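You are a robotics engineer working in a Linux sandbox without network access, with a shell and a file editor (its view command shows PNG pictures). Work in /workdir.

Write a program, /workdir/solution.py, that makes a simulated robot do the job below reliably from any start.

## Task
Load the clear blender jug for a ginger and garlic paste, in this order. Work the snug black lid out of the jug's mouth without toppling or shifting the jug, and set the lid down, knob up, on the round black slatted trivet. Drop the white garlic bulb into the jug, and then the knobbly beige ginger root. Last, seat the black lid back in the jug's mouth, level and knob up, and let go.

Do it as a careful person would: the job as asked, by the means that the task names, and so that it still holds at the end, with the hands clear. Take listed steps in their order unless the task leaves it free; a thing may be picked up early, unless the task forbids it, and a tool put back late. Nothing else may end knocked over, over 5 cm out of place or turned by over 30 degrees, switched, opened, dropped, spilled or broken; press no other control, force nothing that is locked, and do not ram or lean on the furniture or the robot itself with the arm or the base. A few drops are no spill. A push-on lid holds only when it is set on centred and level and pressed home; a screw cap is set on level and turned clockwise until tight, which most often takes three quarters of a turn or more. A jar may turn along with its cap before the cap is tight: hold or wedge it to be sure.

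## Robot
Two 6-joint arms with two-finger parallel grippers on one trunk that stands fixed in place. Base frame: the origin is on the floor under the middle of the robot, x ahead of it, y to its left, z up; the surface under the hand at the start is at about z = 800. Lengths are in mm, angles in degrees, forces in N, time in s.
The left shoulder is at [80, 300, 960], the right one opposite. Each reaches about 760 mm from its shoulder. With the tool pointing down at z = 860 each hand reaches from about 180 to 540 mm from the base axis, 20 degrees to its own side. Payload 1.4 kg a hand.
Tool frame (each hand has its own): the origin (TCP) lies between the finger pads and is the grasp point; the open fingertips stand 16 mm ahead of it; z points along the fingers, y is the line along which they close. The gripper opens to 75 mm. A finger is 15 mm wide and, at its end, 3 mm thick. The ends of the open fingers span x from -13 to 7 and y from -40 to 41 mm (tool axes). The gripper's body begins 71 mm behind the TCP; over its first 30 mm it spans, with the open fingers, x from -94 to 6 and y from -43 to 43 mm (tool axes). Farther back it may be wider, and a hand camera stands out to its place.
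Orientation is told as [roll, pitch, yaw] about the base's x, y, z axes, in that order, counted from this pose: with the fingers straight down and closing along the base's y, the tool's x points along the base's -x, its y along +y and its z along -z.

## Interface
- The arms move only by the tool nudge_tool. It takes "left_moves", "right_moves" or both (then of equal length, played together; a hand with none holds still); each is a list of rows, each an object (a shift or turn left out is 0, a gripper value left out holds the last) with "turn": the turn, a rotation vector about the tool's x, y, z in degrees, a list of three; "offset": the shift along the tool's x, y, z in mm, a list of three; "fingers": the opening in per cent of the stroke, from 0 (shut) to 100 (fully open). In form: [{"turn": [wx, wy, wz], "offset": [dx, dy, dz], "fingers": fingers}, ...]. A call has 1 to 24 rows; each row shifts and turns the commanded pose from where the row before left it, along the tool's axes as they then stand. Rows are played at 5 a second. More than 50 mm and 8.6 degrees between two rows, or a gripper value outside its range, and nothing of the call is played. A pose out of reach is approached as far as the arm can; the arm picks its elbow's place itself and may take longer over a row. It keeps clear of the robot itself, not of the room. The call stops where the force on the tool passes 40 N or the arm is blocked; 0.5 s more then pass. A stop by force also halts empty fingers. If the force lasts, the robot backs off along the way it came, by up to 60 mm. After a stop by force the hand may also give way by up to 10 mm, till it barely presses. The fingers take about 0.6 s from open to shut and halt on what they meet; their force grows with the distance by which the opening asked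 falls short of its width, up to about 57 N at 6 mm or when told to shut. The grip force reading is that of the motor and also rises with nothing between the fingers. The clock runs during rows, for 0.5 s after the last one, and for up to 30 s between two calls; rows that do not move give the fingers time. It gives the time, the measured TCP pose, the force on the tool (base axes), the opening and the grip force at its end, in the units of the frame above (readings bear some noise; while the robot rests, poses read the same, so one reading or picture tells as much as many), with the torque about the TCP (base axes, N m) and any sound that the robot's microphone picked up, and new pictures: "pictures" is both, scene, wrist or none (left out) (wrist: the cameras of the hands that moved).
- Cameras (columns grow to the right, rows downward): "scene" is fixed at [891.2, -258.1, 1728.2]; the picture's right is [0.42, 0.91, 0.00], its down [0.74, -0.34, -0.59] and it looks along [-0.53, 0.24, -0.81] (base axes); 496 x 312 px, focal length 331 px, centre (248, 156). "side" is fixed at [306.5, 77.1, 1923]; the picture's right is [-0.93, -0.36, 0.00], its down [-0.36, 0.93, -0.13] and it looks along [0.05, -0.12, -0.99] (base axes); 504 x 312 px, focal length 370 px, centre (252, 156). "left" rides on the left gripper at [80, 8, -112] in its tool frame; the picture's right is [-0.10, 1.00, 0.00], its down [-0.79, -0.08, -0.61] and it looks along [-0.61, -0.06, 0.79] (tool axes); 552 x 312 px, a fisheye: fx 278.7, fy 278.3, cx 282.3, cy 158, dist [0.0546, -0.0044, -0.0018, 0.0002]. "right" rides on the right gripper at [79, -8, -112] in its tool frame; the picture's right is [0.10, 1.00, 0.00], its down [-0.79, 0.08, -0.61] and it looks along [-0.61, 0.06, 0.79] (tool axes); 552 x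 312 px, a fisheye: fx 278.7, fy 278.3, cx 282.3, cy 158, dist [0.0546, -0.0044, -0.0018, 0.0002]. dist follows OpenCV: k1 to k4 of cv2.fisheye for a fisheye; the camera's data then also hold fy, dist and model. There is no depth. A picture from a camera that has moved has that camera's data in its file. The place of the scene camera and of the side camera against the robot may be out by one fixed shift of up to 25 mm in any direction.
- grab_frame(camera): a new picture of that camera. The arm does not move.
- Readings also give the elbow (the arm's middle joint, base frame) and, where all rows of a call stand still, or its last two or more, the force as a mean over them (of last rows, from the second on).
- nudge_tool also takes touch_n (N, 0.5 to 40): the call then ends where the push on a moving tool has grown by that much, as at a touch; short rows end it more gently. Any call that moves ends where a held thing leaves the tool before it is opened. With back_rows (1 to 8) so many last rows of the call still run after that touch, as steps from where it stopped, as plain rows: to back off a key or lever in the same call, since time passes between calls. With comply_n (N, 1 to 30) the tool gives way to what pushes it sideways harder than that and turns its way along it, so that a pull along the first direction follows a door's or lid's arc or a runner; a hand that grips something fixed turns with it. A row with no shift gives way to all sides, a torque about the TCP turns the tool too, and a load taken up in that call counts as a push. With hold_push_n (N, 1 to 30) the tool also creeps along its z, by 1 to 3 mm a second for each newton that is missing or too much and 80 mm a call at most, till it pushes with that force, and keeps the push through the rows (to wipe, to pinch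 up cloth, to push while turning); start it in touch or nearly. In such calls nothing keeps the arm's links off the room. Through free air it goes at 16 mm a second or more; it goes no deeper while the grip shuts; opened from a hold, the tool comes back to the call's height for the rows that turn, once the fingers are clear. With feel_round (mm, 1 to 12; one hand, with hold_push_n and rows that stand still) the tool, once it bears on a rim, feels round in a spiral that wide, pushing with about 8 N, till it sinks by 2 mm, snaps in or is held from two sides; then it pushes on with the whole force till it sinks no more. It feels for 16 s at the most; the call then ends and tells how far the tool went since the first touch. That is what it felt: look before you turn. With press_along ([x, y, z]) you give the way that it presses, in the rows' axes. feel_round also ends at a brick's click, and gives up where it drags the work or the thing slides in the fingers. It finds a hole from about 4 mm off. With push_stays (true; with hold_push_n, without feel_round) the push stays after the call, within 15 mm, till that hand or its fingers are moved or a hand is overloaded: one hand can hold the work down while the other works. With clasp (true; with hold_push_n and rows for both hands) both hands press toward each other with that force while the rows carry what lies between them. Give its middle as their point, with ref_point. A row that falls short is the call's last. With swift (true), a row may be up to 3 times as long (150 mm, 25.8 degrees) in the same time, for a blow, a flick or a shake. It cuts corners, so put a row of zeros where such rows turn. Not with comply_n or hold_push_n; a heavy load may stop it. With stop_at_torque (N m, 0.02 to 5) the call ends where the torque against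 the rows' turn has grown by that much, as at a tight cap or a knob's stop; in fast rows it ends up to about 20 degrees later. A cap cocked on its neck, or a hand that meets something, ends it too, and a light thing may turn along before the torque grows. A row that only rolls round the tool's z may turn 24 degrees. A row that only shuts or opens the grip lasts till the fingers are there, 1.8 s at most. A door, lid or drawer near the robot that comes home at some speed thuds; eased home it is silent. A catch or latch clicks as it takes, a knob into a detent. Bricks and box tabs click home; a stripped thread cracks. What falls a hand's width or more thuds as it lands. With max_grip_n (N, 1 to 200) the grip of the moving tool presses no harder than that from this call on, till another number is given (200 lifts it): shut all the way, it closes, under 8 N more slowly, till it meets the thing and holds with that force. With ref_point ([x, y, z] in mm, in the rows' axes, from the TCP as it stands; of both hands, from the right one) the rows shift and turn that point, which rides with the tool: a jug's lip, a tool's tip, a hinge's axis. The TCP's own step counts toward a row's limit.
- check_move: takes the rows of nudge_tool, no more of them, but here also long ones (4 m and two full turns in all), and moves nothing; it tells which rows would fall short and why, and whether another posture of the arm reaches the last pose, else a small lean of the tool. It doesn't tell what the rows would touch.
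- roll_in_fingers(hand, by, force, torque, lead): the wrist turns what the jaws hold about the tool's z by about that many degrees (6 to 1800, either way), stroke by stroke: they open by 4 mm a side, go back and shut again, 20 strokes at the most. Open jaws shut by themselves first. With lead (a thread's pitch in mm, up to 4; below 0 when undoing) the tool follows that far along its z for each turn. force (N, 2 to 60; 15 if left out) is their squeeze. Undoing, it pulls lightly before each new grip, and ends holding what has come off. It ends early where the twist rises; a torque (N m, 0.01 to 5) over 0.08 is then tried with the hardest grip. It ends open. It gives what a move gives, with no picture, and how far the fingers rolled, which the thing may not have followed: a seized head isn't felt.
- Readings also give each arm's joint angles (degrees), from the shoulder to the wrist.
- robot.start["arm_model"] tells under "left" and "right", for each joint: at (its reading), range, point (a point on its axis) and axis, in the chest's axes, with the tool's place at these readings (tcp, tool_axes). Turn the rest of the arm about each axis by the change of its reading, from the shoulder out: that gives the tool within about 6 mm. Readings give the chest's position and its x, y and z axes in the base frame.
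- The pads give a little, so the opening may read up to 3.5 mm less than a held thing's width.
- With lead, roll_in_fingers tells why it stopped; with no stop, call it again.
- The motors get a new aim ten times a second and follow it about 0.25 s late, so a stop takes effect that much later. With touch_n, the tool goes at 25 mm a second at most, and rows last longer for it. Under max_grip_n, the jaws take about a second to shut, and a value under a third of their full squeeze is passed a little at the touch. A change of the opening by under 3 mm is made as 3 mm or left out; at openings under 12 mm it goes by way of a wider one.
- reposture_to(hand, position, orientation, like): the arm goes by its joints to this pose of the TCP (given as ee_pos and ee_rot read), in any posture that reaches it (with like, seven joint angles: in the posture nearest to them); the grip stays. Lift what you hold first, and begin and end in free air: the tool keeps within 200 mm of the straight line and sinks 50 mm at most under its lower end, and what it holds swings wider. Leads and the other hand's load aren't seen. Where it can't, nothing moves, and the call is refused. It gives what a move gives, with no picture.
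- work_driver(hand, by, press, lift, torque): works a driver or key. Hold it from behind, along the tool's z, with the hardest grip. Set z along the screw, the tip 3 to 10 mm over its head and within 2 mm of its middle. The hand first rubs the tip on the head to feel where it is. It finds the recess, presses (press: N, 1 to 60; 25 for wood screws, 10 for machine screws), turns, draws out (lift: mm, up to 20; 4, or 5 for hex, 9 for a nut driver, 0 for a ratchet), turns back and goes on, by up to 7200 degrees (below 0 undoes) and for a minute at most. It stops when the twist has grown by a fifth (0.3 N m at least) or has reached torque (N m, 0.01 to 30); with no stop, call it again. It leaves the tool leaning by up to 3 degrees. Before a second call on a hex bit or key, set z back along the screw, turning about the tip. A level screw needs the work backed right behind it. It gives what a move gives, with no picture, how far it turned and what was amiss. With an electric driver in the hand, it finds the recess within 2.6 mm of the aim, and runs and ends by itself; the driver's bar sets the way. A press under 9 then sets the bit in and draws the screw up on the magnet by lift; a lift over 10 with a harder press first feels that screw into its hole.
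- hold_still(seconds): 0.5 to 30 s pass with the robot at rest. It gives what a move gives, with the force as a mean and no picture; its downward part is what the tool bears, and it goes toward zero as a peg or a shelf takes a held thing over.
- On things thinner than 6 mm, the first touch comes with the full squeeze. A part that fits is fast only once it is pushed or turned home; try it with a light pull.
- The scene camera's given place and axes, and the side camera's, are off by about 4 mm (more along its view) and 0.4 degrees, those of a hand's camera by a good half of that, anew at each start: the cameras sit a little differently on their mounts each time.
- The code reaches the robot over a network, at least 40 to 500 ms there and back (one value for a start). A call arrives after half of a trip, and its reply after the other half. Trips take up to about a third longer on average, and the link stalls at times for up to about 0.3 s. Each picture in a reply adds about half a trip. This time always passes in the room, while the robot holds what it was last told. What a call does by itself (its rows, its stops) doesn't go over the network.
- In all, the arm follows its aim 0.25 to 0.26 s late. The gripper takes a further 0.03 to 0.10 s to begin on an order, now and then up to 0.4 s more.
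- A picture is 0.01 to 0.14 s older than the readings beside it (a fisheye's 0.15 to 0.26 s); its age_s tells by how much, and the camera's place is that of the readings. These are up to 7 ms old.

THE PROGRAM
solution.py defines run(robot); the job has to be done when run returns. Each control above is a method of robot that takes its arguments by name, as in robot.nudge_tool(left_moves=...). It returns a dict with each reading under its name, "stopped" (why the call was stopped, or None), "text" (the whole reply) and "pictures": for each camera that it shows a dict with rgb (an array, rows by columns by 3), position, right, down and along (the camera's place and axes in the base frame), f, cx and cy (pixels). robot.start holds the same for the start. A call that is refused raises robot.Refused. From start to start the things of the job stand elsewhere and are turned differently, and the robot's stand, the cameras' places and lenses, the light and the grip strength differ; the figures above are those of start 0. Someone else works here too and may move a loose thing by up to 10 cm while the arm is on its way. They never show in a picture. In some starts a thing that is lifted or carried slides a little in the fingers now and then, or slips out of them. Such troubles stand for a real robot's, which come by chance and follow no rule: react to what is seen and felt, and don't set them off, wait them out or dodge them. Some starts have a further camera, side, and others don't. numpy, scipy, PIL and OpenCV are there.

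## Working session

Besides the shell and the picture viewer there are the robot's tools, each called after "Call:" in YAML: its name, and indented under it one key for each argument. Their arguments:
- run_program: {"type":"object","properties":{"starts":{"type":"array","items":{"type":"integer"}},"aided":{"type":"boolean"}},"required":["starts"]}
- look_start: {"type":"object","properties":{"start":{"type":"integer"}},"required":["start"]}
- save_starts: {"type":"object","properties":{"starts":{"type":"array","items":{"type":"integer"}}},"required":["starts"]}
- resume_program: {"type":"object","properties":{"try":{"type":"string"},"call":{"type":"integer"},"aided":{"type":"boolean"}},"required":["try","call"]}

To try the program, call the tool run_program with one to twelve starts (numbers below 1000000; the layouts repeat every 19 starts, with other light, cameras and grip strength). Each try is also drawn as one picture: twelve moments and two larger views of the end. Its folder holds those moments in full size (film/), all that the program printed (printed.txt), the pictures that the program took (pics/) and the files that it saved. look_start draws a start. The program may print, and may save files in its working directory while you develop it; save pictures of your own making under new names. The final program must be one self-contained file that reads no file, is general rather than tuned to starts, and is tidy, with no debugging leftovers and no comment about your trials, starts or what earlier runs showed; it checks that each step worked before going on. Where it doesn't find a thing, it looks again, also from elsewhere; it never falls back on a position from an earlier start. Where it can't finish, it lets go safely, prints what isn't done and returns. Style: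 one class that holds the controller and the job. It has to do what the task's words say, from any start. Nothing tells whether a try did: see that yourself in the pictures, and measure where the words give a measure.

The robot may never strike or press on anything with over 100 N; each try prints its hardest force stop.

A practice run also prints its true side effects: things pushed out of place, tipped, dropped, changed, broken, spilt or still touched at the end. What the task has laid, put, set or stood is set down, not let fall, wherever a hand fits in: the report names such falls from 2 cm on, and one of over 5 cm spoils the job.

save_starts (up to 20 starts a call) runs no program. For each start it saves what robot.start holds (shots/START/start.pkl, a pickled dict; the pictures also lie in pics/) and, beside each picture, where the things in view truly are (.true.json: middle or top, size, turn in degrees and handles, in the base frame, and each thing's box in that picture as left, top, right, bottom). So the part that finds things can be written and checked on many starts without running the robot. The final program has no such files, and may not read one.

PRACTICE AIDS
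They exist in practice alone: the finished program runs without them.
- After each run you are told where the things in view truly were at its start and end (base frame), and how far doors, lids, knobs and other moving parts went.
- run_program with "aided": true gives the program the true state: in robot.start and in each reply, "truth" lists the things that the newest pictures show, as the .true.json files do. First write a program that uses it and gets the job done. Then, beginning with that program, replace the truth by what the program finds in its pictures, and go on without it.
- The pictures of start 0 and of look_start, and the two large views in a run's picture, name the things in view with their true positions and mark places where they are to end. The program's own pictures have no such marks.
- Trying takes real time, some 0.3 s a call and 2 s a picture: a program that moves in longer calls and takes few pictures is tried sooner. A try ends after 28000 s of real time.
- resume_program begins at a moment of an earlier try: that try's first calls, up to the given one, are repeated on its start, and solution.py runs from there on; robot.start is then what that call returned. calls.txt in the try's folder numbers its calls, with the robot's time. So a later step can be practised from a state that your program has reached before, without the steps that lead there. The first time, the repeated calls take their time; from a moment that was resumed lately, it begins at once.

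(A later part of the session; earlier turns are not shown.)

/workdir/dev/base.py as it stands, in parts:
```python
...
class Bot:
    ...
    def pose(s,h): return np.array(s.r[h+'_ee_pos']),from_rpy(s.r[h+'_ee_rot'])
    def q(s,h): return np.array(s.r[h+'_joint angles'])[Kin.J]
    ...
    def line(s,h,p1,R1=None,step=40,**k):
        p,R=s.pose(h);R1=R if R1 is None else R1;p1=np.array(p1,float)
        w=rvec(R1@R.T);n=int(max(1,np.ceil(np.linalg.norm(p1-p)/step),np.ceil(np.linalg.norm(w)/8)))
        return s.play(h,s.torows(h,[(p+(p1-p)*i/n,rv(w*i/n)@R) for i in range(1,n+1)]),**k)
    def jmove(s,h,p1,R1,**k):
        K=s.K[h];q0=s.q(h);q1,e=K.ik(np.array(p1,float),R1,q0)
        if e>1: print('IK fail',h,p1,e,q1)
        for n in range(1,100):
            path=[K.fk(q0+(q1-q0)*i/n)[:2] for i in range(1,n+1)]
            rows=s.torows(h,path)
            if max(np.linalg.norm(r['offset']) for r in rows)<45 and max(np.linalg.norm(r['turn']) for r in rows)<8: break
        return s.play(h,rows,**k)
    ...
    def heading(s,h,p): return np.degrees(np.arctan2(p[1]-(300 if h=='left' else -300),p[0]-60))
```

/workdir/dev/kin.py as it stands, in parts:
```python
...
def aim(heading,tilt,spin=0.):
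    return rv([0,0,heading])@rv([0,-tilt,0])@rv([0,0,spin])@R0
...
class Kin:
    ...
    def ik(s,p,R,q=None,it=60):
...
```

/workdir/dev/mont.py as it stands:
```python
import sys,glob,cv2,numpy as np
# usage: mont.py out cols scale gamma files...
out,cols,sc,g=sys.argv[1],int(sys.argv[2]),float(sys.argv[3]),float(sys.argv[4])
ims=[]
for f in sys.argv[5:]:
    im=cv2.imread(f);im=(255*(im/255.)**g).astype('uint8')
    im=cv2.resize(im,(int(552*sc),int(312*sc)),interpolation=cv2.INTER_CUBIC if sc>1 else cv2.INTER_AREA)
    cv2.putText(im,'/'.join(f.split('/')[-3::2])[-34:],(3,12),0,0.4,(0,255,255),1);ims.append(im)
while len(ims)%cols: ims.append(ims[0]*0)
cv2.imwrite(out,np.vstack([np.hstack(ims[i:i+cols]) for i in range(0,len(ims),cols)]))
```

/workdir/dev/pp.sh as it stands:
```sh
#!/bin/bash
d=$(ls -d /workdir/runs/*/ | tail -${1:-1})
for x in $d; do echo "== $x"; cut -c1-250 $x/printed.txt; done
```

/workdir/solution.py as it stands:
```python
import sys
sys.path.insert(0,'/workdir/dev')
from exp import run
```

Call:
run_program:
  starts: [2,8]

```text
start 2: the program ran to its end; ended at 119 s after 82 calls; force stops 0; side effects: none; picture: runs/005_start2/film.png
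truly, at the start (base frame, mm): blender lid middle [530.0, 0.0, 1012.0], turned -90.0 degrees; trivet middle [476.0, 234.0, 809.0], turned -139.0 degrees; garlic bulb middle [483.0, -188.0, 821.0], turned -51.0 degrees; blender jug middle [530.0, -25.0, 903.0], turned -90.0 degrees; ginger root middle [494.0, -299.0, 815.0], turned 19.0 degrees; sponge middle [610.0, -500.0, 816.0]; right burner knob middle [707.0, -294.0, 868.0], turned to 0.0 degrees (shut 0.0, open 180.0); left burner knob middle [707.0, 50.0, 868.0], turned to 0.0 degrees (shut 0.0, open 180.0); jackfruit seed middle [628.0, 615.0, 811.0], turned -47.0 degrees; chilli middle [780.0, 400.0, 816.0], turned -20.0 degrees; husk bowl middle [450.0, 700.0, 818.0], turned -90.0 degrees; jackfruit seed middle [663.0, 608.0, 810.0], turned -7.0 degrees; seed husk middle [432.0, 706.0, 808.0], turned 80.0 degrees; seed husk middle [462.0, 714.0, 808.0], turned -70.0 degrees; chilli middle [795.0, 435.0, 816.0], turned -14.0 degrees; jackfruit seed bowl middle [660.0, 645.0, 825.0], turned -90.0 degrees
truly, at the end (base frame, mm): blender lid middle [530.0, 0.0, 1012.0], turned -90.0 degrees; trivet middle [476.0, 234.0, 809.0], turned -139.0 degrees; garlic bulb middle [483.0, -188.0, 821.0], turned -51.0 degrees; blender jug middle [530.0, -25.0, 903.0], turned -90.0 degrees; ginger root middle [494.0, -299.0, 815.0], turned 19.0 degrees; right burner knob middle [707.0, -294.0, 868.0], turned to 0.0 degrees (shut 0.0, open 180.0); sponge middle [610.0, -500.0, 816.0]; chilli middle [780.0, 400.0, 816.0], turned -20.0 degrees; left burner knob middle [707.0, 50.0, 868.0], turned to 0.0 degrees (shut 0.0, open 180.0); steel pot lid middle [874.0, -307.0, 1074.0], turned -90.0 degrees; black cooking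 pot middle [874.0, -307.0, 1002.0], turned -20.0 degrees; jackfruit seed middle [628.0, 615.0, 811.0], turned -47.0 degrees; wooden spatula middle [774.0, 39.0, 995.0], turned 39.0 degrees; chilli middle [795.0, 435.0, 816.0], turned -14.0 degrees; small steel bowl middle [771.0, -66.0, 933.0], turned -90.0 degrees; jackfruit seed middle [663.0, 608.0, 810.0], turned -7.0 degrees
truly, parts that move: right burner knob turns from 0 (shut) to 180 (open) degrees: 0 at the start, 0 to 0 on the way, 0 at the end; left burner knob turns from 0 (shut) to 180 (open) degrees: 0 at the start, 0 to 0 on the way, 0 at the end
0.2 0.8 0.  0.3] F [3.6, 0.8, 1.0] fk [-0.1  0.1 -1. ]
d [0.7 0.7 0.7 0.7 0.7 0.7] n 1 meas-cmd [-0.1 -0.1 -0.2 -0.   0.  -0.2] F [4.3, 0.7, 4.7] fk [-0.1 -0.   0.4]
d [0.7 0.7 0.7 0.7 0.7 0.7] n 1 meas-cmd [-0.3 -0.6 -0.2 -0.5 -0.2 -0.3] F [0.6, -0.7, 2.4] fk [-0.1  0.1 -0.1]
d [0.7 0.7 0.7 0.7 0.7 0.7] n 1 meas-cmd [-0.3 -0.6  0.2 -0.7 -0.4 -0.3] F [-2.4, -0.3, -1.8] fk [-0.2  0.3 -0.2]
d [0.7 0.7 0.7 0.7 0.7 0.7] n 1 meas-cmd [-0.2 -0.5  0.5 -0.3 -0.3 -0.2] F [-5.7, 0.3, -3.8] fk [-0.1 -0.1 -0.3]
d [0.7 0.7 0.7 0.7 0.7 0.7] n 1 meas-cmd [-0.2 -0.6  0.2 -0.8  0.  -0.2] F [3.5, 0.0, 4.0] fk [ 0.2 -0.1  0.4]
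d [0.7 0.7 0.7 0.7 0.7 0.7] n 1 meas-cmd [-0.4 -0.5  0.1 -0.6 -0.4 -0.4] F [-3.0, -0.4, -0.3] fk [-0.   0.1  0.1]
d [6. 0. 0. 0. 0. 0.] n 6 meas-cmd [-0.2 -0.5  0.3 -0.5  0.2 -0.1] F [1.7, -1.2, 1.0] fk [-0.2 -0.3 -0.2]
d [-6.  0.  0.  0.  0.  0.] n 6 meas-cmd [ 0.  -0.5  0.3 -0.3 -0.2 -0.1] F [-1.7, 0.9, -1.0] fk [-0.2  0.2  0.1]
d [0. 6. 0. 0. 0. 0.] n 6 meas-cmd [-0.1 -0.8  0.2 -0.  -0.2 -0. ] F [-1.7, 0.1, -0.2] fk [ 0.  -0.4 -0.4]
d [ 0. -6.  0.  0.  0.  0.] n 6 meas-cmd [-0.2  0.5  0.5 -0.2 -0.2 -0. ] F [0.1, 0.9, -1.4] fk [ 0.1 -0.5  0.1]
d [0. 0. 6. 0. 0. 0.] n 6 meas-cmd [-0.1  0.3 -0.8  0.1 -0.1 -0. ] F [0.5, -0.8, 1.5] fk [ 0.1 -0.2 -0.3]
d [ 0.  0. -6.  0.  0.  0.] n 6 meas-cmd [-0.2  0.2  0.6  0.2 -0.1 -0. ] F [-1.3, 0.6, -2.4] fk [ 0.1  0.1 -0.2]
d [0. 0. 0. 6. 0. 0.] n 6 meas-cmd [ 0.   0.2  0.5 -0.5 -0.1 -0. ] F [-2.0, 0.1, -2.5] fk [ 0.  -0.1 -0.4]
d [ 0.  0.  0. -6.  0.  0.] n 6 meas-cmd [-0.1  0.2  0.4  0.8  0.  -0. ] F [-3.6, -0.3, -2.5] fk [ 0.1  0.1 -0.1]
d [0. 0. 0. 0. 6. 0.] n 6 meas-cmd [ 0.   0.2  0.4 -0.  -0.4 -0.1] F [-4.3, -0.9, -4.4] fk [-0.2 -0.2 -0.3]
d [ 0.  0.  0.  0. -6.  0.] n 6 meas-cmd [ 0.   0.2  0.3 -0.   0.5 -0. ] F [-1.4, 0.8, -2.4] fk [ 0.1  0.2 -0.2]
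d [0. 0. 0. 0. 0. 6.] n 6 meas-cmd [-0.2  0.2  0.3 -0.2 -0.2 -0.6] F [-1.1, 0.2, -1.1] fk [ 0.2 -0.   0.1]
d [ 0.  0.  0.  0.  0. -6.] n 6 meas-cmd [-0.1  0.2  0.2 -0.  -0.1  0.4] F [-0.1, 0.6, -0.6] fk [-0.1  0.3 -0.6]
d [ 0.  8.  8. -8.  0.  0.] n 8 meas-cmd [ 0.  -0.7  0.1 -0.  -0.1  0.2] F [0.7, -0.2, 3.5] fk [-0.2  0.  -0. ]
d [ 0.  8.  8. -8.  0.  0.] n 8 meas-cmd [-0.1 -0.3 -0.6  0.5 -0.1 -0. ] F [0.1, -0.6, 2.3] fk [-0.4 -0.3  0.1]
d [ 0. -8. -8.  8.  0.  0.] n 8 meas-cmd [-0.1  1.1  0.2 -0.2  0.  -0. ] F [-1.0, 0.2, -3.3] fk [-0.2  0.1 -0.4]
d [ 0. -8. -8.  8.  0.  0.] n 8 meas-cmd [-0.2  0.8  0.6 -0.4  0.  -0. ] F [-0.8, -0.3, -2.1] fk [-0.3 -0.3 -0.6]

start 8: the program ran to its end; ended at 125 s after 82 calls; force stops 0; side effects: none; picture: runs/005_start8/film.png
truly, at the start (base frame, mm): blender lid middle [449.0, 89.0, 1012.0], turned 149.0 degrees; trivet middle [455.0, 377.0, 809.0], turned 159.0 degrees; garlic bulb middle [465.0, -68.0, 821.0], turned -48.0 degrees; blender jug middle [428.0, 102.0, 903.0], turned 149.0 degrees; ginger root middle [530.0, -225.0, 815.0], turned -90.0 degrees; sponge middle [610.0, -450.0, 816.0]; right burner knob middle [707.0, -244.0, 868.0], turned to 0.0 degrees (shut 0.0, open 180.0); left burner knob middle [707.0, 100.0, 868.0], turned to 0.0 degrees (shut 0.0, open 180.0); chilli middle [780.0, 450.0, 816.0], turned -20.0 degrees; potato middle [761.0, -553.0, 825.0], turned -55.0 degrees; wooden spatula middle [774.0, 89.0, 995.0], turned 39.0 degrees; chilli middle [795.0, 485.0, 816.0], turned -14.0 degrees
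truly, at the end (base frame, mm): blender lid middle [449.0, 89.0, 1012.0], turned 149.0 degrees; trivet middle [455.0, 377.0, 809.0], turned 159.0 degrees; garlic bulb middle [465.0, -68.0, 821.0], turned -48.0 degrees; blender jug middle [428.0, 102.0, 903.0], turned 149.0 degrees; ginger root middle [530.0, -225.0, 815.0], turned -90.0 degrees; sponge middle [610.0, -450.0, 816.0]; right burner knob middle [707.0, -244.0, 868.0], turned to 0.0 degrees (shut 0.0, open 180.0); left burner knob middle [707.0, 100.0, 868.0], turned to 0.0 degrees (shut 0.0, open 180.0); wooden spatula middle [774.0, 89.0, 995.0], turned 39.0 degrees; steel pot lid middle [874.0, -257.0, 1074.0], turned -90.0 degrees; red frying pan middle [799.0, 146.0, 978.0], turned 155.0 degrees; black cooking pot middle [874.0, -257.0, 1002.0], turned -20.0 degrees; chilli middle [780.0, 450.0, 816.0], turned -20.0 degrees; brass burner cap middle [876.0, -240.0, 933.0], turned -90.0 degrees; green plastic basin middle [785.0, -525.0, 856.0], turned -90.0 degrees; pan support middle [876.0, -240.0, 932.0], turned -90.0 degrees
truly, parts that move: right burner knob turns from 0 (shut) to 180 (open) degrees: 0 at the start, 0 to 0 on the way, 0 at the end; left burner knob turns from 0 (shut) to 180 (open) degrees: 0 at the start, 0 to 0 on the way, 0 at the end
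1 meas-cmd [0.2 0.6 0.7 0.5 0.6 0.1] F [-1.0, 0.7, -3.5] fk [-0.1 -0.1 -0.5]
d [0.7 0.7 0.7 0.7 0.7 0.7] n 1 meas-cmd [-0.5 -0.1  0.1 -0.2 -0.1 -0.3] F [-0.6, 1.5, -0.3] fk [-0.2 -0.1 -0.4]
d [0.7 0.7 0.7 0.7 0.7 0.7] n 1 meas-cmd [-0.2 -0.2 -0.1 -0.6 -0.1 -0.2] F [-4.1, 0.3, -3.0] fk [-0.  -0.1 -0.1]
d [0.7 0.7 0.7 0.7 0.7 0.7] n 1 meas-cmd [-0.2 -0.6  0.1 -0.7 -0.3 -0.1] F [-2.9, -0.1, -1.8] fk [ 0.1 -0.  -0.3]
d [0.7 0.7 0.7 0.7 0.7 0.7] n 1 meas-cmd [-0.3 -0.5 -0.1 -0.3 -0.3 -0.2] F [1.6, -1.2, 2.6] fk [-0.2 -0.3 -0.4]
d [0.7 0.7 0.7 0.7 0.7 0.7] n 1 meas-cmd [-0.2 -0.6 -0.2 -0.3 -0.2 -0.4] F [0.9, 0.3, 1.4] fk [ 0.1 -0.1 -0.4]
d [0.7 0.7 0.7 0.7 0.7 0.7] n 1 meas-cmd [-0.5 -0.3 -0.5 -0.  -0.7 -0.4] F [0.7, -1.6, 1.7] fk [ 0.1 -0.   0.3]
d [6. 0. 0. 0. 0. 0.] n 6 meas-cmd [-0.3 -0.1  0.3 -0.2 -0.1 -0.1] F [1.7, 0.0, 1.2] fk [-0.2 -0.1  0. ]
d [-6.  0.  0.  0.  0.  0.] n 6 meas-cmd [ 0.3 -0.1  0.3 -0.2  0.1 -0. ] F [2.3, 0.3, 0.0] fk [ 0.3 -0.3 -0.1]
d [0. 6. 0. 0. 0. 0.] n 6 meas-cmd [ 0.1 -0.8  0.3 -0.2  0.1 -0. ] F [-1.9, 0.2, 1.1] fk [ 0.2 -0.2  0.6]
d [ 0. -6.  0.  0.  0.  0.] n 6 meas-cmd [-0.1  1.1  0.3 -0.2  0.1 -0.1] F [0.7, 0.5, -1.6] fk [ 0.2 -0.4  0.1]
d [0. 0. 6. 0. 0. 0.] n 6 meas-cmd [-0.1  0.5 -0.2 -0.2 -0.1 -0. ] F [-2.1, 1.6, -0.5] fk [ 0.2  0.3 -0.2]
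d [ 0.  0. -6.  0.  0.  0.] n 6 meas-cmd [-0.1  0.2  0.7 -0.  -0.1 -0.1] F [-1.8, 0.5, -2.3] fk [-0.1 -0.  -0. ]
d [0. 0. 0. 6. 0. 0.] n 6 meas-cmd [ 0.1  0.1 -0.1 -0.3 -0.1 -0.1] F [1.3, -0.8, 0.2] fk [0.2 0.3 0.7]
d [ 0.  0.  0. -6.  0.  0.] n 6 meas-cmd [-0.1  0.1 -0.1  0.3 -0.1 -0.2] F [1.5, 0.6, 1.2] fk [-0.  -0.1  0.4]
d [0. 0. 0. 0. 6. 0.] n 6 meas-cmd [ 0.1  0.1  0.1 -0.  -0.2 -0. ] F [2.7, 0.1, 1.2] fk [-0.   0.2 -0.1]
d [ 0.  0.  0.  0. -6.  0.] n 6 meas-cmd [ 0.1  0.1  0.2 -0.   0.7 -0. ] F [0.5, 0.1, -0.9] fk [ 0.   0.1 -0.3]
d [0. 0. 0. 0. 0. 6.] n 6 meas-cmd [ 0.1  0.1  0.2  0.1  0.1 -0.3] F [1.5, -0.1, 0.8] fk [-0.2  0.  -0.6]
d [ 0.  0.  0.  0.  0. -6.] n 6 meas-cmd [-0.1  0.1  0.1  0.1  0.1  0.2] F [0.4, 1.2, -0.2] fk [-0.   0.2 -0. ]
d [ 0.  8.  8. -8.  0.  0.] n 8 meas-cmd [ 0.1 -0.6 -0.4  0.6 -0.1 -0. ] F [0.9, -0.9, 2.5] fk [ 0.1  0.2 -0.1]
d [ 0.  8.  8. -8.  0.  0.] n 8 meas-cmd [-0.1 -0.2 -0.7  0.6 -0.1 -0. ] F [0.0, 0.2, 1.3] fk [0.3 0.  0.5]
d [ 0. -8. -8.  8.  0.  0.] n 8 meas-cmd [-0.1  0.8  0.3 -0.5 -0.1 -0. ] F [-1.9, 0.2, -4.2] fk [-0.1 -0.2 -0.3]
d [ 0. -8. -8.  8.  0.  0.] n 8 meas-cmd [ 0.1  0.6  0.6 -0.5 -0.1 -0.1] F [2.0, 0.1, -1.8] fk [-0.1  0.1  0.2]
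```

```bash
cd /workdir; head -26 runs/005_start2/printed.txt | cut -c1-120; sed -n 41,50p runs/005_start8/printed.txt | cut -c1-120
```

```text
left cmd [-5.5 -3.7 95.9 32.9 85.5 -3.2] meas [-5.3 -3.8 95.2 33.  85.9 -2.9] fk err [ 0.  -0.1 -0.2]
d [5. 5. 5. 5. 5. 5.] n 8 meas-cmd [-0.2 -0.7 -0.1 -0.7 -0.3 -0. ] F [-3.6, -0.1, -0.4] fk [-0.1  0.1  0.1]
d [-5. -5. -5. -5. -5. -5.] n 8 meas-cmd [ 0.4  0.7 -0.1  1.1  0.5  0.2] F [-1.1, -0.9, -3.3] fk [-0.1 -0.  -0.3]
d [-5. -5. -5. -5. -5. -5.] n 8 meas-cmd [ 0.3  0.5 -0.2  0.7  0.3  0.3] F [4.1, -0.3, 3.9] fk [-0.2  0.1  0.7]
d [5. 5. 5. 5. 5. 5.] n 8 meas-cmd [-0.2 -0.7 -0.1 -0.5 -0.1 -0.3] F [1.3, 0.4, 1.9] fk [-0.3 -0.   0.1]
d [5. 5. 5. 5. 5. 5.] n 2 meas-cmd [-0.3 -0.8  0.1 -0.8 -0.5 -0.2] F [1.2, 2.0, 2.9] fk [-0.1 -0.4 -0.1]
d [-5. -5. -5. -5. -5. -5.] n 2 meas-cmd [ 0.4  0.6  0.9 -0.   0.5  0.2] F [0.5, -2.2, -3.7] fk [0.2 0.4 0.1]
d [-5. -5. -5. -5. -5. -5.] n 2 meas-cmd [0.1 0.1 0.8 0.3 0.2 0.1] F [-0.7, -1.4, -4.7] fk [ 0.2 -0.1  0.2]
d [5. 5. 5. 5. 5. 5.] n 2 meas-cmd [ 0.2 -0.6  0.3 -1.1  0.1  0.1] F [0.0, -0.4, 1.0] fk [-0.2  0.3  0.1]
d [0.7 0.7 0.7 0.7 0.7 0.7] n 1 meas-cmd [ 0.1 -0.8  0.8 -0.9  0.1 -0. ] F [1.1, 1.3, 2.0] fk [-0.1  0.1  0.7]
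d [0.7 0.7 0.7 0.7 0.7 0.7] n 1 meas-cmd [-0.1 -0.7  0.2 -0.9 -0.1 -0.1] F [-0.5, 0.4, 0.1] fk [-0.1  0.4  0.1]
d [0.7 0.7 0.7 0.7 0.7 0.7] n 1 meas-cmd [-0.1 -0.6 -0.1 -0.6 -0.2 -0. ] F [0.8, 1.0, 1.7] fk [ 0.2 -0.1  0.5]
d [-0.7 -0.7 -0.7 -0.7 -0.7 -0.7] n 1 meas-cmd [ 0.2  0.2  0.6  0.1  0.1 -0. ] F [-0.2, -0.7, -1.4] fk [ 0.2 -0.   0.4]
d [-0.7 -0.7 -0.7 -0.7 -0.7 -0.7] n 1 meas-cmd [0.1 0.7 0.5 0.4 0.2 0.3] F [3.1, 0.1, 1.0] fk [-0.4  0.5 -0. ]
d [-0.7 -0.7 -0.7 -0.7 -0.7 -0.7] n 1 meas-cmd [0.1 0.5 0.8 0.2 0.1 0.1] F [-1.2, -0.1, -3.6] fk [ 0.1 -0.1 -0.1]
d [-0.7 -0.7 -0.7 -0.7 -0.7 -0.7] n 1 meas-cmd [0.1 0.4 0.8 0.4 0.3 0.1] F [0.7, -0.8, -2.6] fk [-0.4  0.1  0.4]
d [-0.7 -0.7 -0.7 -0.7 -0.7 -0.7] n 1 meas-cmd [0.1 0.6 0.3 0.6 0.3 0.2] F [4.7, -0.2, 2.3] fk [0.2 0.  0.2]
d [-0.7 -0.7 -0.7 -0.7 -0.7 -0.7] n 1 meas-cmd [0.1 0.4 0.8 0.3 0.  0.2] F [4.2, 1.8, 2.7] fk [ 0.  -0.2  0.2]
d [0.7 0.7 0.7 0.7 0.7 0.7] n 1 meas-cmd [-0.4 -0.3  0.1 -0.4 -0.6 -0.4] F [1.3, 1.4, 2.8] fk [ 0.1 -0.5  0.1]
d [0.7 0.7 0.7 0.7 0.7 0.7] n 1 meas-cmd [-0.4 -0.4 -0.1 -0.5 -0.3 -0.3] F [-1.9, 1.7, 1.3] fk [-0.2 -0.4 -0.2]
d [0.7 0.7 0.7 0.7 0.7 0.7] n 1 meas-cmd [-0.5 -0.4 -0.3 -0.6 -0.6 -0.2] F [3.2, 0.4, 3.5] fk [0.1 0.1 0.4]
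d [0.7 0.7 0.7 0.7 0.7 0.7] n 1 meas-cmd [-0.4 -0.3 -0.6 -0.2 -0.5 -0.2] F [3.7, 0.2, 4.6] fk [ 0.1 -0.3  0.8]
d [0.7 0.7 0.7 0.7 0.7 0.7] n 1 meas-cmd [-0.3 -0.5 -0.2 -0.2 -0.2 -0.3] F [3.9, 2.0, 4.0] fk [ 0.2 -0.3  0. ]
d [0.7 0.7 0.7 0.7 0.7 0.7] n 1 meas-cmd [-0.4 -0.7 -0.1 -0.4 -0.3 -0.4] F [-0.8, 0.5, 2.3] fk [-0.3  0.3 -0.4]
d [6. 0. 0. 0. 0. 0.] n 6 meas-cmd [-0.3 -0.6  0.1 -0.2 -0.1  0.1] F [-1.1, -0.2, -0.1] fk [ 0.1 -0.4  0.3]
d [-6.  0.  0.  0.  0.  0.] n 6 meas-cmd [ 0.  -0.3  0.1 -0.2 -0.1 -0.1] F [0.5, -1.5, 0.6] fk [-0.   0.3 -0.2]
right cmd [-5.6 -3.7 95.9 32.9 85.5 -3.2] meas [-5.4 -3.8 95.3 32.8 85.8 -3.2] fk err [-0.2  0.1 -0.5]
d [5. 5. 5. 5. 5. 5.] n 8 meas-cmd [-0.5 -0.7 -0.  -0.5 -0.7 -0.3] F [1.0, -0.2, 1.4] fk [-0.2 -0.3 -0.1]
d [-5. -5. -5. -5. -5. -5.] n 8 meas-cmd [0.7 0.2 0.8 0.5 0.8 0.4] F [-2.4, 1.3, -5.0] fk [ 0.1 -0.   0.5]
d [-5. -5. -5. -5. -5. -5.] n 8 meas-cmd [0.1 0.5 0.1 0.5 0.3 0.3] F [2.2, 0.6, 0.2] fk [ 0.2 -0.1  0.6]
d [5. 5. 5. 5. 5. 5.] n 8 meas-cmd [ 0.1 -0.6 -0.2 -0.4 -0.1 -0.3] F [0.5, -0.9, 3.8] fk [0.  0.3 0.3]
d [5. 5. 5. 5. 5. 5.] n 2 meas-cmd [-0.2 -0.1 -0.5 -0.1 -0.5 -0.2] F [2.9, -1.6, 3.5] fk [-0.1  0.2  0.1]
d [-5. -5. -5. -5. -5. -5.] n 2 meas-cmd [ 0.2  0.8 -0.2  0.5  0.2  0.4] F [4.8, 0.7, 3.2] fk [-0.   0.4  0.6]
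d [-5. -5. -5. -5. -5. -5.] n 2 meas-cmd [-0.1 -0.3  1.6 -0.   0.1  0.2] F [-3.1, 0.9, -6.0] fk [-0.1 -0.3 -0.3]
d [5. 5. 5. 5. 5. 5.] n 2 meas-cmd [-0.3  0.2 -1.5 -0.  -0.3 -0.5] F [-4.9, -0.7, -2.7] fk [-0.1  0.2  0.4]
d [0.7 0.7 0.7 0.7 0.7 0.7] n 1 meas-cmd [-0.3  0.5 -1.3 -0.  -0.3 -0.2] F [1.6, -0.4, 2.1] fk [ 0.1 -0.1 -0.4]
```

```bash
cd /workdir
cd dev; cat > exp.py <<'E'
from base import *
def run(robot):
    b=Bot(robot);log=[]
    k=np.array(b.T['blender lid']['handles'][0]);T0=dict(b.T)
    def snap(h,tag):
        c=b.snap(h);log.append(dict(cam=c,tag=tag,hand=h,q=b.q(h) if h in('left','right') else None,T=dict(b.T),r={a:v for a,v in b.r.items() if a not in('pictures','truth','text')}))
    for h in('left','right'): b.line(h,b.pose(h)[0]+[0,0,80])
    for h,sg in(('left',1),('right',-1)): b.jmove(h,[300,sg*400,1080],aim(sg*20,25))
    snap('scene','clear');snap('side','clear')
    for h,sg in(('left',1),('right',-1)):
        hd=b.heading(h,k);u=np.array([np.cos(np.radians(hd)),np.sin(np.radians(hd)),0])
        tilt=next(t for t in range(35,80,2) if b.K[h].ik(k+[0,0,50],aim(hd,t),[0,30,70,30,90,0])[1]<.5)+3
        for back,up,t in [(230,70,tilt-30),(140,70,tilt-15),(50,45,tilt)]:
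            b.jmove(h,k-u*back+[0,0,up],aim(hd,max(t,15)));snap(h,'lid')
        b.jmove(h,k-u*200+[0,0,70],aim(hd,35))
        if h=='left':
            t=np.array(T0['trivet']['centre']);hd=b.heading(h,t);u=np.array([np.cos(np.radians(hd)),np.sin(np.radians(hd)),0])
            b.jmove(h,[350,330,1060],aim(hd,20))
            b.jmove(h,t-u*130+[0,0,230],aim(hd,15));snap(h,'trivet')
        else:
            for n in('garlic bulb','ginger root'):
                t=np.array(T0[n]['centre']);hd=b.heading(h,t);u=np.array([np.cos(np.radians(hd)),np.sin(np.radians(hd)),0])
                b.jmove(h,[330,-330,1040],aim(hd,20))
                b.jmove(h,t-u*110+[0,0,130],aim(hd,12));snap(h,n)
        b.jmove(h,[300,sg*400,1080],aim(sg*20,25))
    pickle.dump(dict(log=log,T0=T0,model=robot.start['arm_model']),open('log.pkl','wb'))
E
```

```text
(no output)
```

Call:
run_program:
  starts: [0,1,6,14]
  aided: true

```text
start 0: the program ran to its end; ended at 32 s after 31 calls; force stops 0; side effects: none; picture: runs/006_start0/film.png
truly, at the start (base frame, mm): blender lid middle [494.0, -55.0, 1012.0], turned 166.0 degrees; trivet middle [441.0, 241.0, 809.0], turned 95.0 degrees; garlic bulb middle [457.0, -279.0, 821.0], turned -48.0 degrees; blender jug middle [470.0, -49.0, 903.0], turned 166.0 degrees; ginger root middle [565.0, -227.0, 815.0], turned -26.0 degrees; seed husk middle [504.0, 634.0, 808.0], turned 10.0 degrees; right burner knob middle [757.0, -344.0, 868.0], turned to 0.0 degrees (shut 0.0, open 180.0); husk bowl middle [500.0, 650.0, 818.0], turned -90.0 degrees; sponge middle [660.0, -550.0, 816.0]; seed husk middle [482.0, 656.0, 808.0], turned 80.0 degrees; seed husk middle [512.0, 664.0, 808.0], turned -70.0 degrees;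 jackfruit seed middle [678.0, 565.0, 811.0], turned -47.0 degrees; jackfruit seed middle [700.0, 573.0, 812.0], turned 0.0 degrees; jackfruit seed middle [713.0, 558.0, 810.0], turned -7.0 degrees; jackfruit seed middle [688.0, 595.0, 811.0], turned -76.0 degrees; jackfruit seed middle [671.0, 621.0, 811.0], turned 59.0 degrees
truly, at the end (base frame, mm): blender lid middle [494.0, -55.0, 1012.0], turned 166.0 degrees; trivet middle [441.0, 241.0, 809.0], turned 95.0 degrees; garlic bulb middle [457.0, -279.0, 821.0], turned -48.0 degrees; blender jug middle [470.0, -49.0, 903.0], turned 166.0 degrees; ginger root middle [565.0, -227.0, 815.0], turned -26.0 degrees; seed husk middle [504.0, 634.0, 808.0], turned 10.0 degrees; seed husk middle [482.0, 656.0, 808.0], turned 80.0 degrees; husk bowl middle [500.0, 650.0, 818.0], turned -90.0 degrees; seed husk middle [512.0, 664.0, 808.0], turned -70.0 degrees
truly, parts that move: right burner knob turns from 0 (shut) to 180 (open) degrees: 0 at the start, 0 to 0 on the way, 0 at the end; left burner knob turns from 0 (shut) to 180 (open) degrees: 0 at the start, 0 to 0 on the way, 0 at the end
IK fail right [ 293.7 -168.1 1096. ] 2.8910260696566286 [29.4  1.  75.5 88.  90.  -0. ]

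start 1: the program ran to its end; ended at 44 s after 31 calls; force stops 0; side effects: none; picture: runs/006_start1/film.png
truly, at the start (base frame, mm): blender lid middle [506.0, 60.0, 1012.0], turned -147.0 degrees; trivet middle [549.0, 295.0, 809.0], turned 4.0 degrees; garlic bulb middle [469.0, -153.0, 821.0], turned 99.0 degrees; blender jug middle [485.0, 46.0, 903.0], turned -147.0 degrees; ginger root middle [584.0, -237.0, 815.0], turned -138.0 degrees; sponge middle [660.0, -450.0, 816.0]; right burner knob middle [757.0, -244.0, 868.0], turned to 0.0 degrees (shut 0.0, open 180.0); left burner knob middle [757.0, 100.0, 868.0], turned to 0.0 degrees (shut 0.0, open 180.0)
truly, at the end (base frame, mm): blender lid middle [506.0, 60.0, 1012.0], turned -147.0 degrees; trivet middle [549.0, 295.0, 809.0], turned 4.0 degrees; garlic bulb middle [469.0, -153.0, 821.0], turned 99.0 degrees; blender jug middle [485.0, 46.0, 903.0], turned -147.0 degrees; ginger root middle [584.0, -237.0, 815.0], turned -138.0 degrees; sponge middle [660.0, -450.0, 816.0]
truly, parts that move: right burner knob turns from 0 (shut) to 180 (open) degrees: 0 at the start, 0 to 0 on the way, 0 at the end; left burner knob turns from 0 (shut) to 180 (open) degrees: 0 at the start, 0 to 0 on the way, 0 at the end
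IK fail left [ 303.5  169.  1096. ] 3.1461614550418524 [28.3  2.8 73.7 88.  90.   0. ]

start 6: the program ran to its end; ended at 40 s after 31 calls; force stops 0; side effects: none; picture: runs/006_start6/film.png
truly, at the start (base frame, mm): blender lid middle [428.0, 113.0, 1012.0], turned -120.0 degrees; trivet middle [516.0, 348.0, 809.0], turned 1.0 degrees; garlic bulb middle [415.0, -93.0, 821.0], turned 134.0 degrees; blender jug middle [415.0, 91.0, 903.0], turned -120.0 degrees; ginger root middle [390.0, -210.0, 815.0], turned -112.0 degrees; sponge middle [610.0, -450.0, 816.0]; right burner knob middle [707.0, -244.0, 868.0], turned to 0.0 degrees (shut 0.0, open 180.0); left burner knob middle [707.0, 100.0, 868.0], turned to 0.0 degrees (shut 0.0, open 180.0); chilli middle [780.0, 450.0, 816.0], turned -20.0 degrees; jackfruit seed middle [628.0, 665.0, 811.0], turned -47.0 degrees; wooden spatula middle [774.0, 89.0, 995.0], turned 39.0 degrees; potato middle [761.0, -553.0, 825.0], turned -55.0 degrees; chilli middle [795.0, 485.0, 816.0], turned -14.0 degrees; green plastic basin middle [785.0, -525.0, 856.0], turned -90.0 degrees
truly, at the end (base frame, mm): blender lid middle [428.0, 113.0, 1012.0], turned -120.0 degrees; trivet middle [516.0, 348.0, 809.0], turned 1.0 degrees; garlic bulb middle [415.0, -93.0, 821.0], turned 134.0 degrees; blender jug middle [415.0, 91.0, 903.0], turned -120.0 degrees; ginger root middle [390.0, -210.0, 815.0], turned -112.0 degrees; sponge middle [610.0, -450.0, 816.0]
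truly, parts that move: right burner knob turns from 0 (shut) to 180 (open) degrees: 0 at the start, 0 to 0 on the way, 0 at the end; left burner knob turns from 0 (shut) to 180 (open) degrees: 0 at the start, 0 to 0 on the way, 0 at the end
IK fail left [ 223.   217.2 1096. ] 18.878259007948063 [ 26.9 -16.5  90.1  88.   90.    0. ]
IK fail right [ 275.   -58.7 1096. ] 6.0158665241477625 [48.3 12.8 62.1 88.  90.   0. ]

start 14: the program ran to its end; ended at 46 s after 31 calls; force stops 0; side effects: none; picture: runs/006_start14/film.png
truly, at the start (base frame, mm): blender lid middle [630.0, 0.0, 1012.0], turned -90.0 degrees; trivet middle [546.0, 217.0, 809.0], turned -163.0 degrees; garlic bulb middle [487.0, -217.0, 821.0], turned 124.0 degrees; blender jug middle [630.0, -25.0, 903.0], turned -90.0 degrees; ginger root middle [579.0, -302.0, 815.0], turned 104.0 degrees; sponge middle [710.0, -500.0, 816.0]; right burner knob middle [807.0, -294.0, 868.0], turned to 0.0 degrees (shut 0.0, open 180.0); husk bowl middle [550.0, 700.0, 818.0], turned -90.0 degrees
truly, at the end (base frame, mm): blender lid middle [630.0, 0.0, 1012.0], turned -90.0 degrees; trivet middle [546.0, 217.0, 809.0], turned -163.0 degrees; garlic bulb middle [487.0, -217.0, 821.0], turned 124.0 degrees; blender jug middle [630.0, -25.0, 903.0], turned -90.0 degrees; ginger root middle [579.0, -302.0, 815.0], turned 104.0 degrees
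truly, parts that move: right burner knob turns from 0 (shut) to 180 (open) degrees: 0 at the start, 0 to 0 on the way, 0 at the end; left burner knob turns from 0 (shut) to 180 (open) degrees: 0 at the start, 0 to 0 on the way, 0 at the end
```

```bash
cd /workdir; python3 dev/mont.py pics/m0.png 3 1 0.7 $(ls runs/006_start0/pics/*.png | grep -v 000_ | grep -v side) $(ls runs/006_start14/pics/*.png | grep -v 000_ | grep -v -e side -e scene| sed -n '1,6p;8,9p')
```

```text
(no output)
```

View /workdir/pics/m0.png

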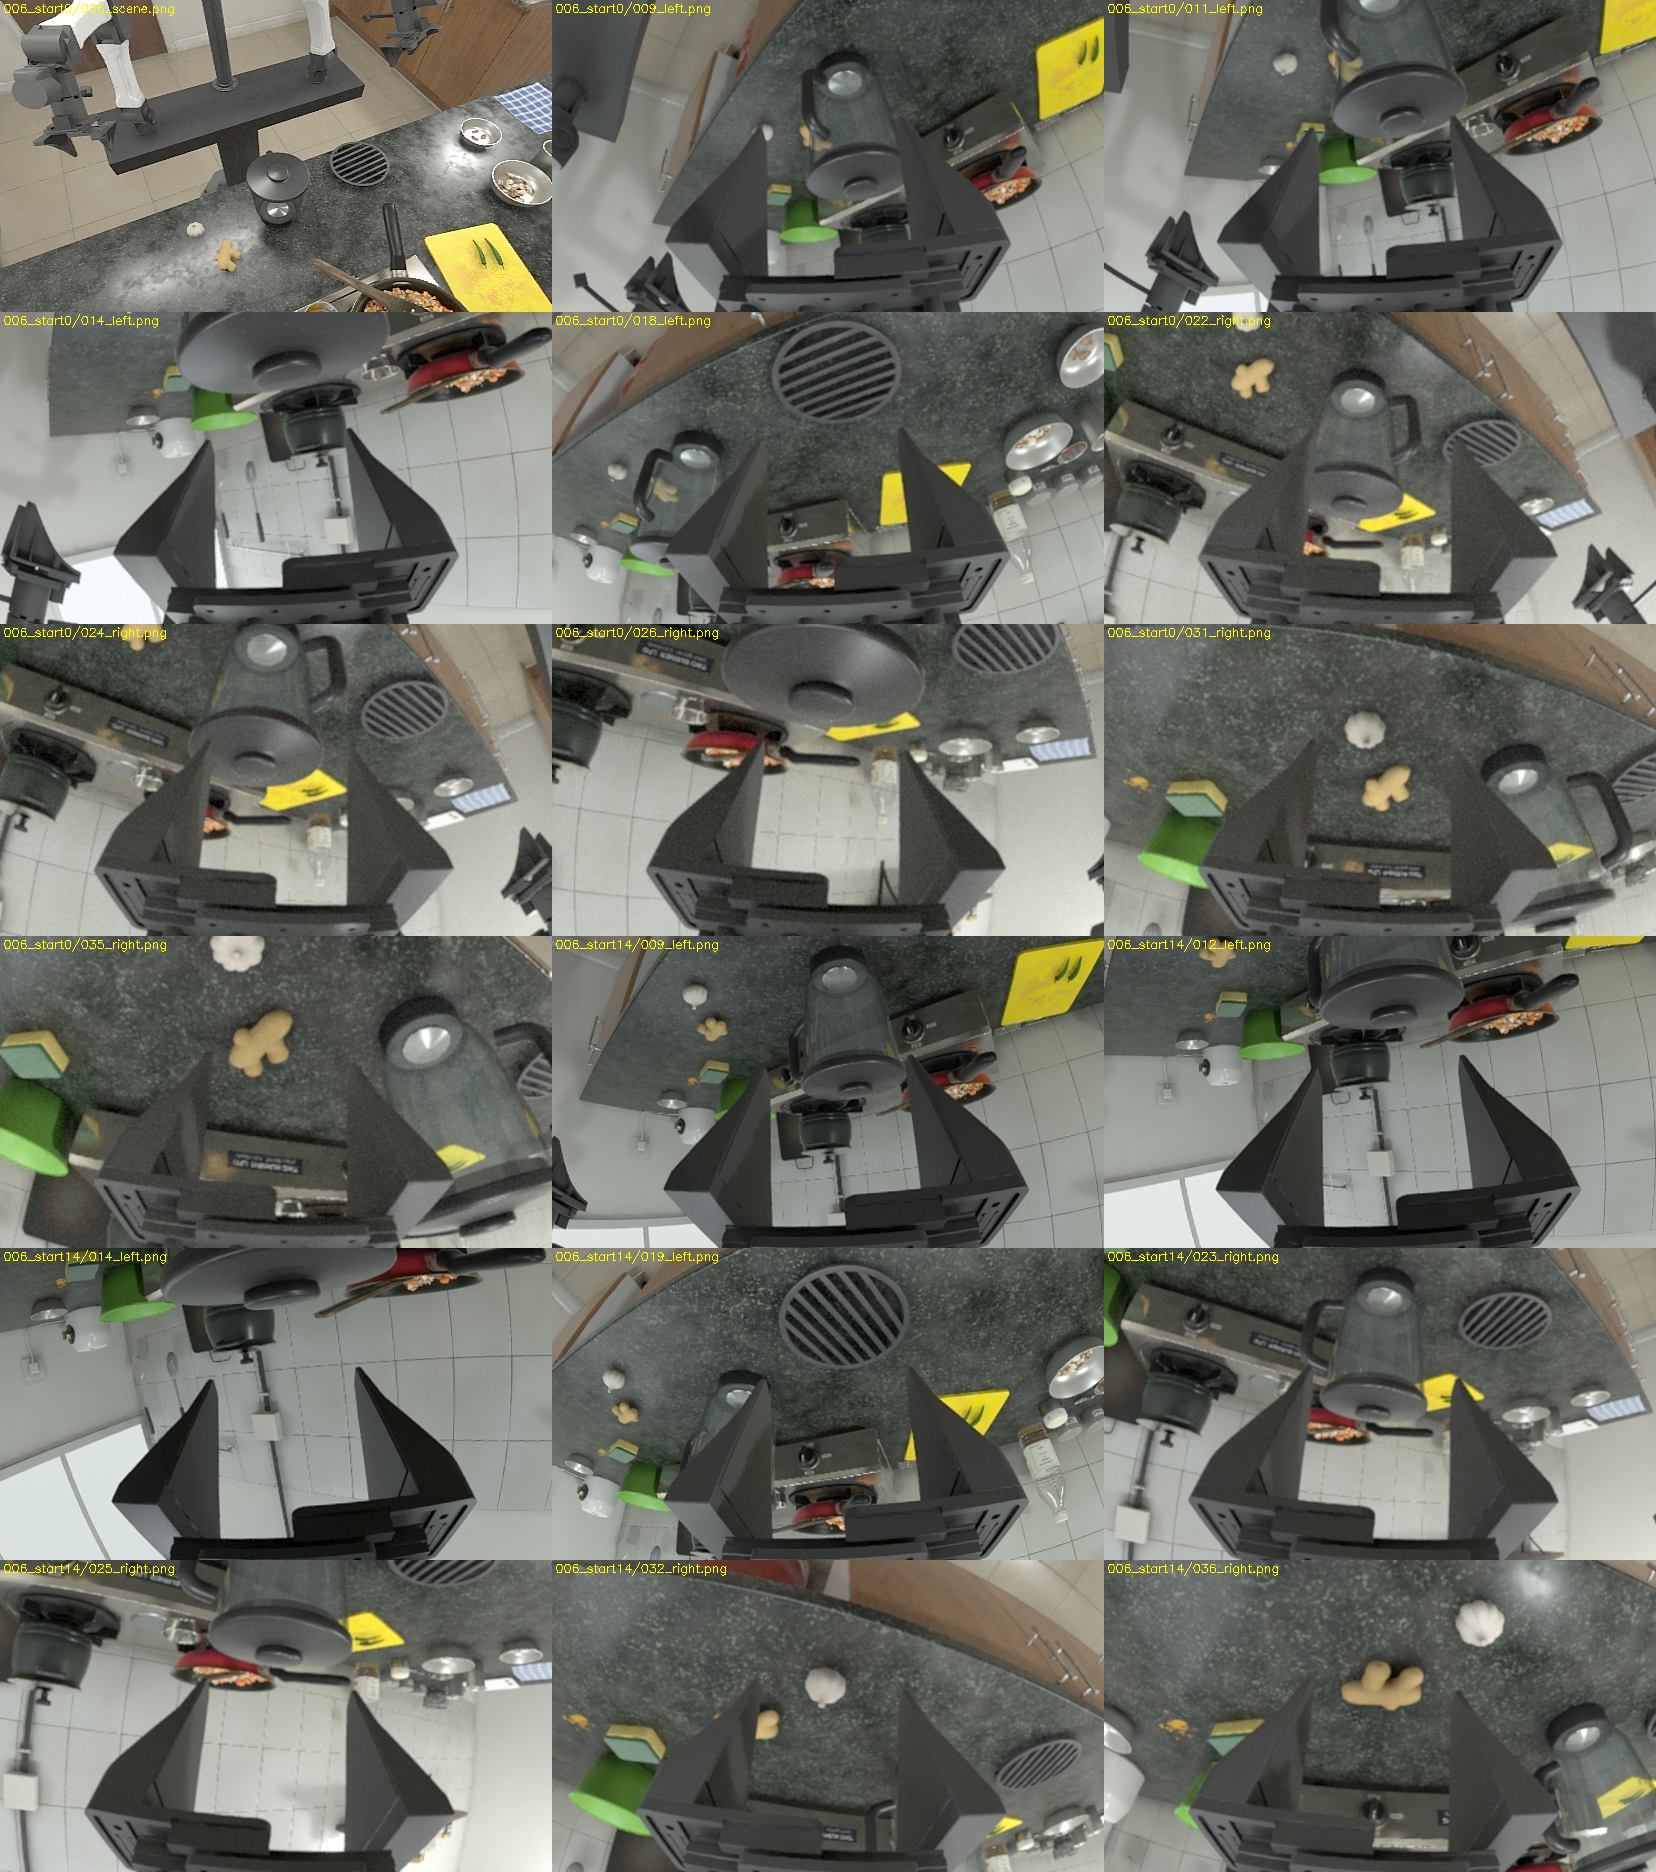

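```bash
cd /workdir; python3 -c "
import cv2,numpy as np
def z(f,x0,y0,w,h,S):
    im=cv2.imread(f)[y0:y0+h,x0:x0+w];im=(255*(im/255.)**.6).astype('uint8')
    return cv2.resize(im,None,fx=S,fy=S,interpolation=cv2.INTER_CUBIC)[::-1,::-1]
a=z('runs/004_start2/pics/004_right.png',170,90,180,80,8)
b=z('runs/004_start2/pics/028_right.png',170,115,180,85,8)
cv2.imwrite('pics/m0.png',np.vstack([a,b]))"
```

```text
(no output)
```

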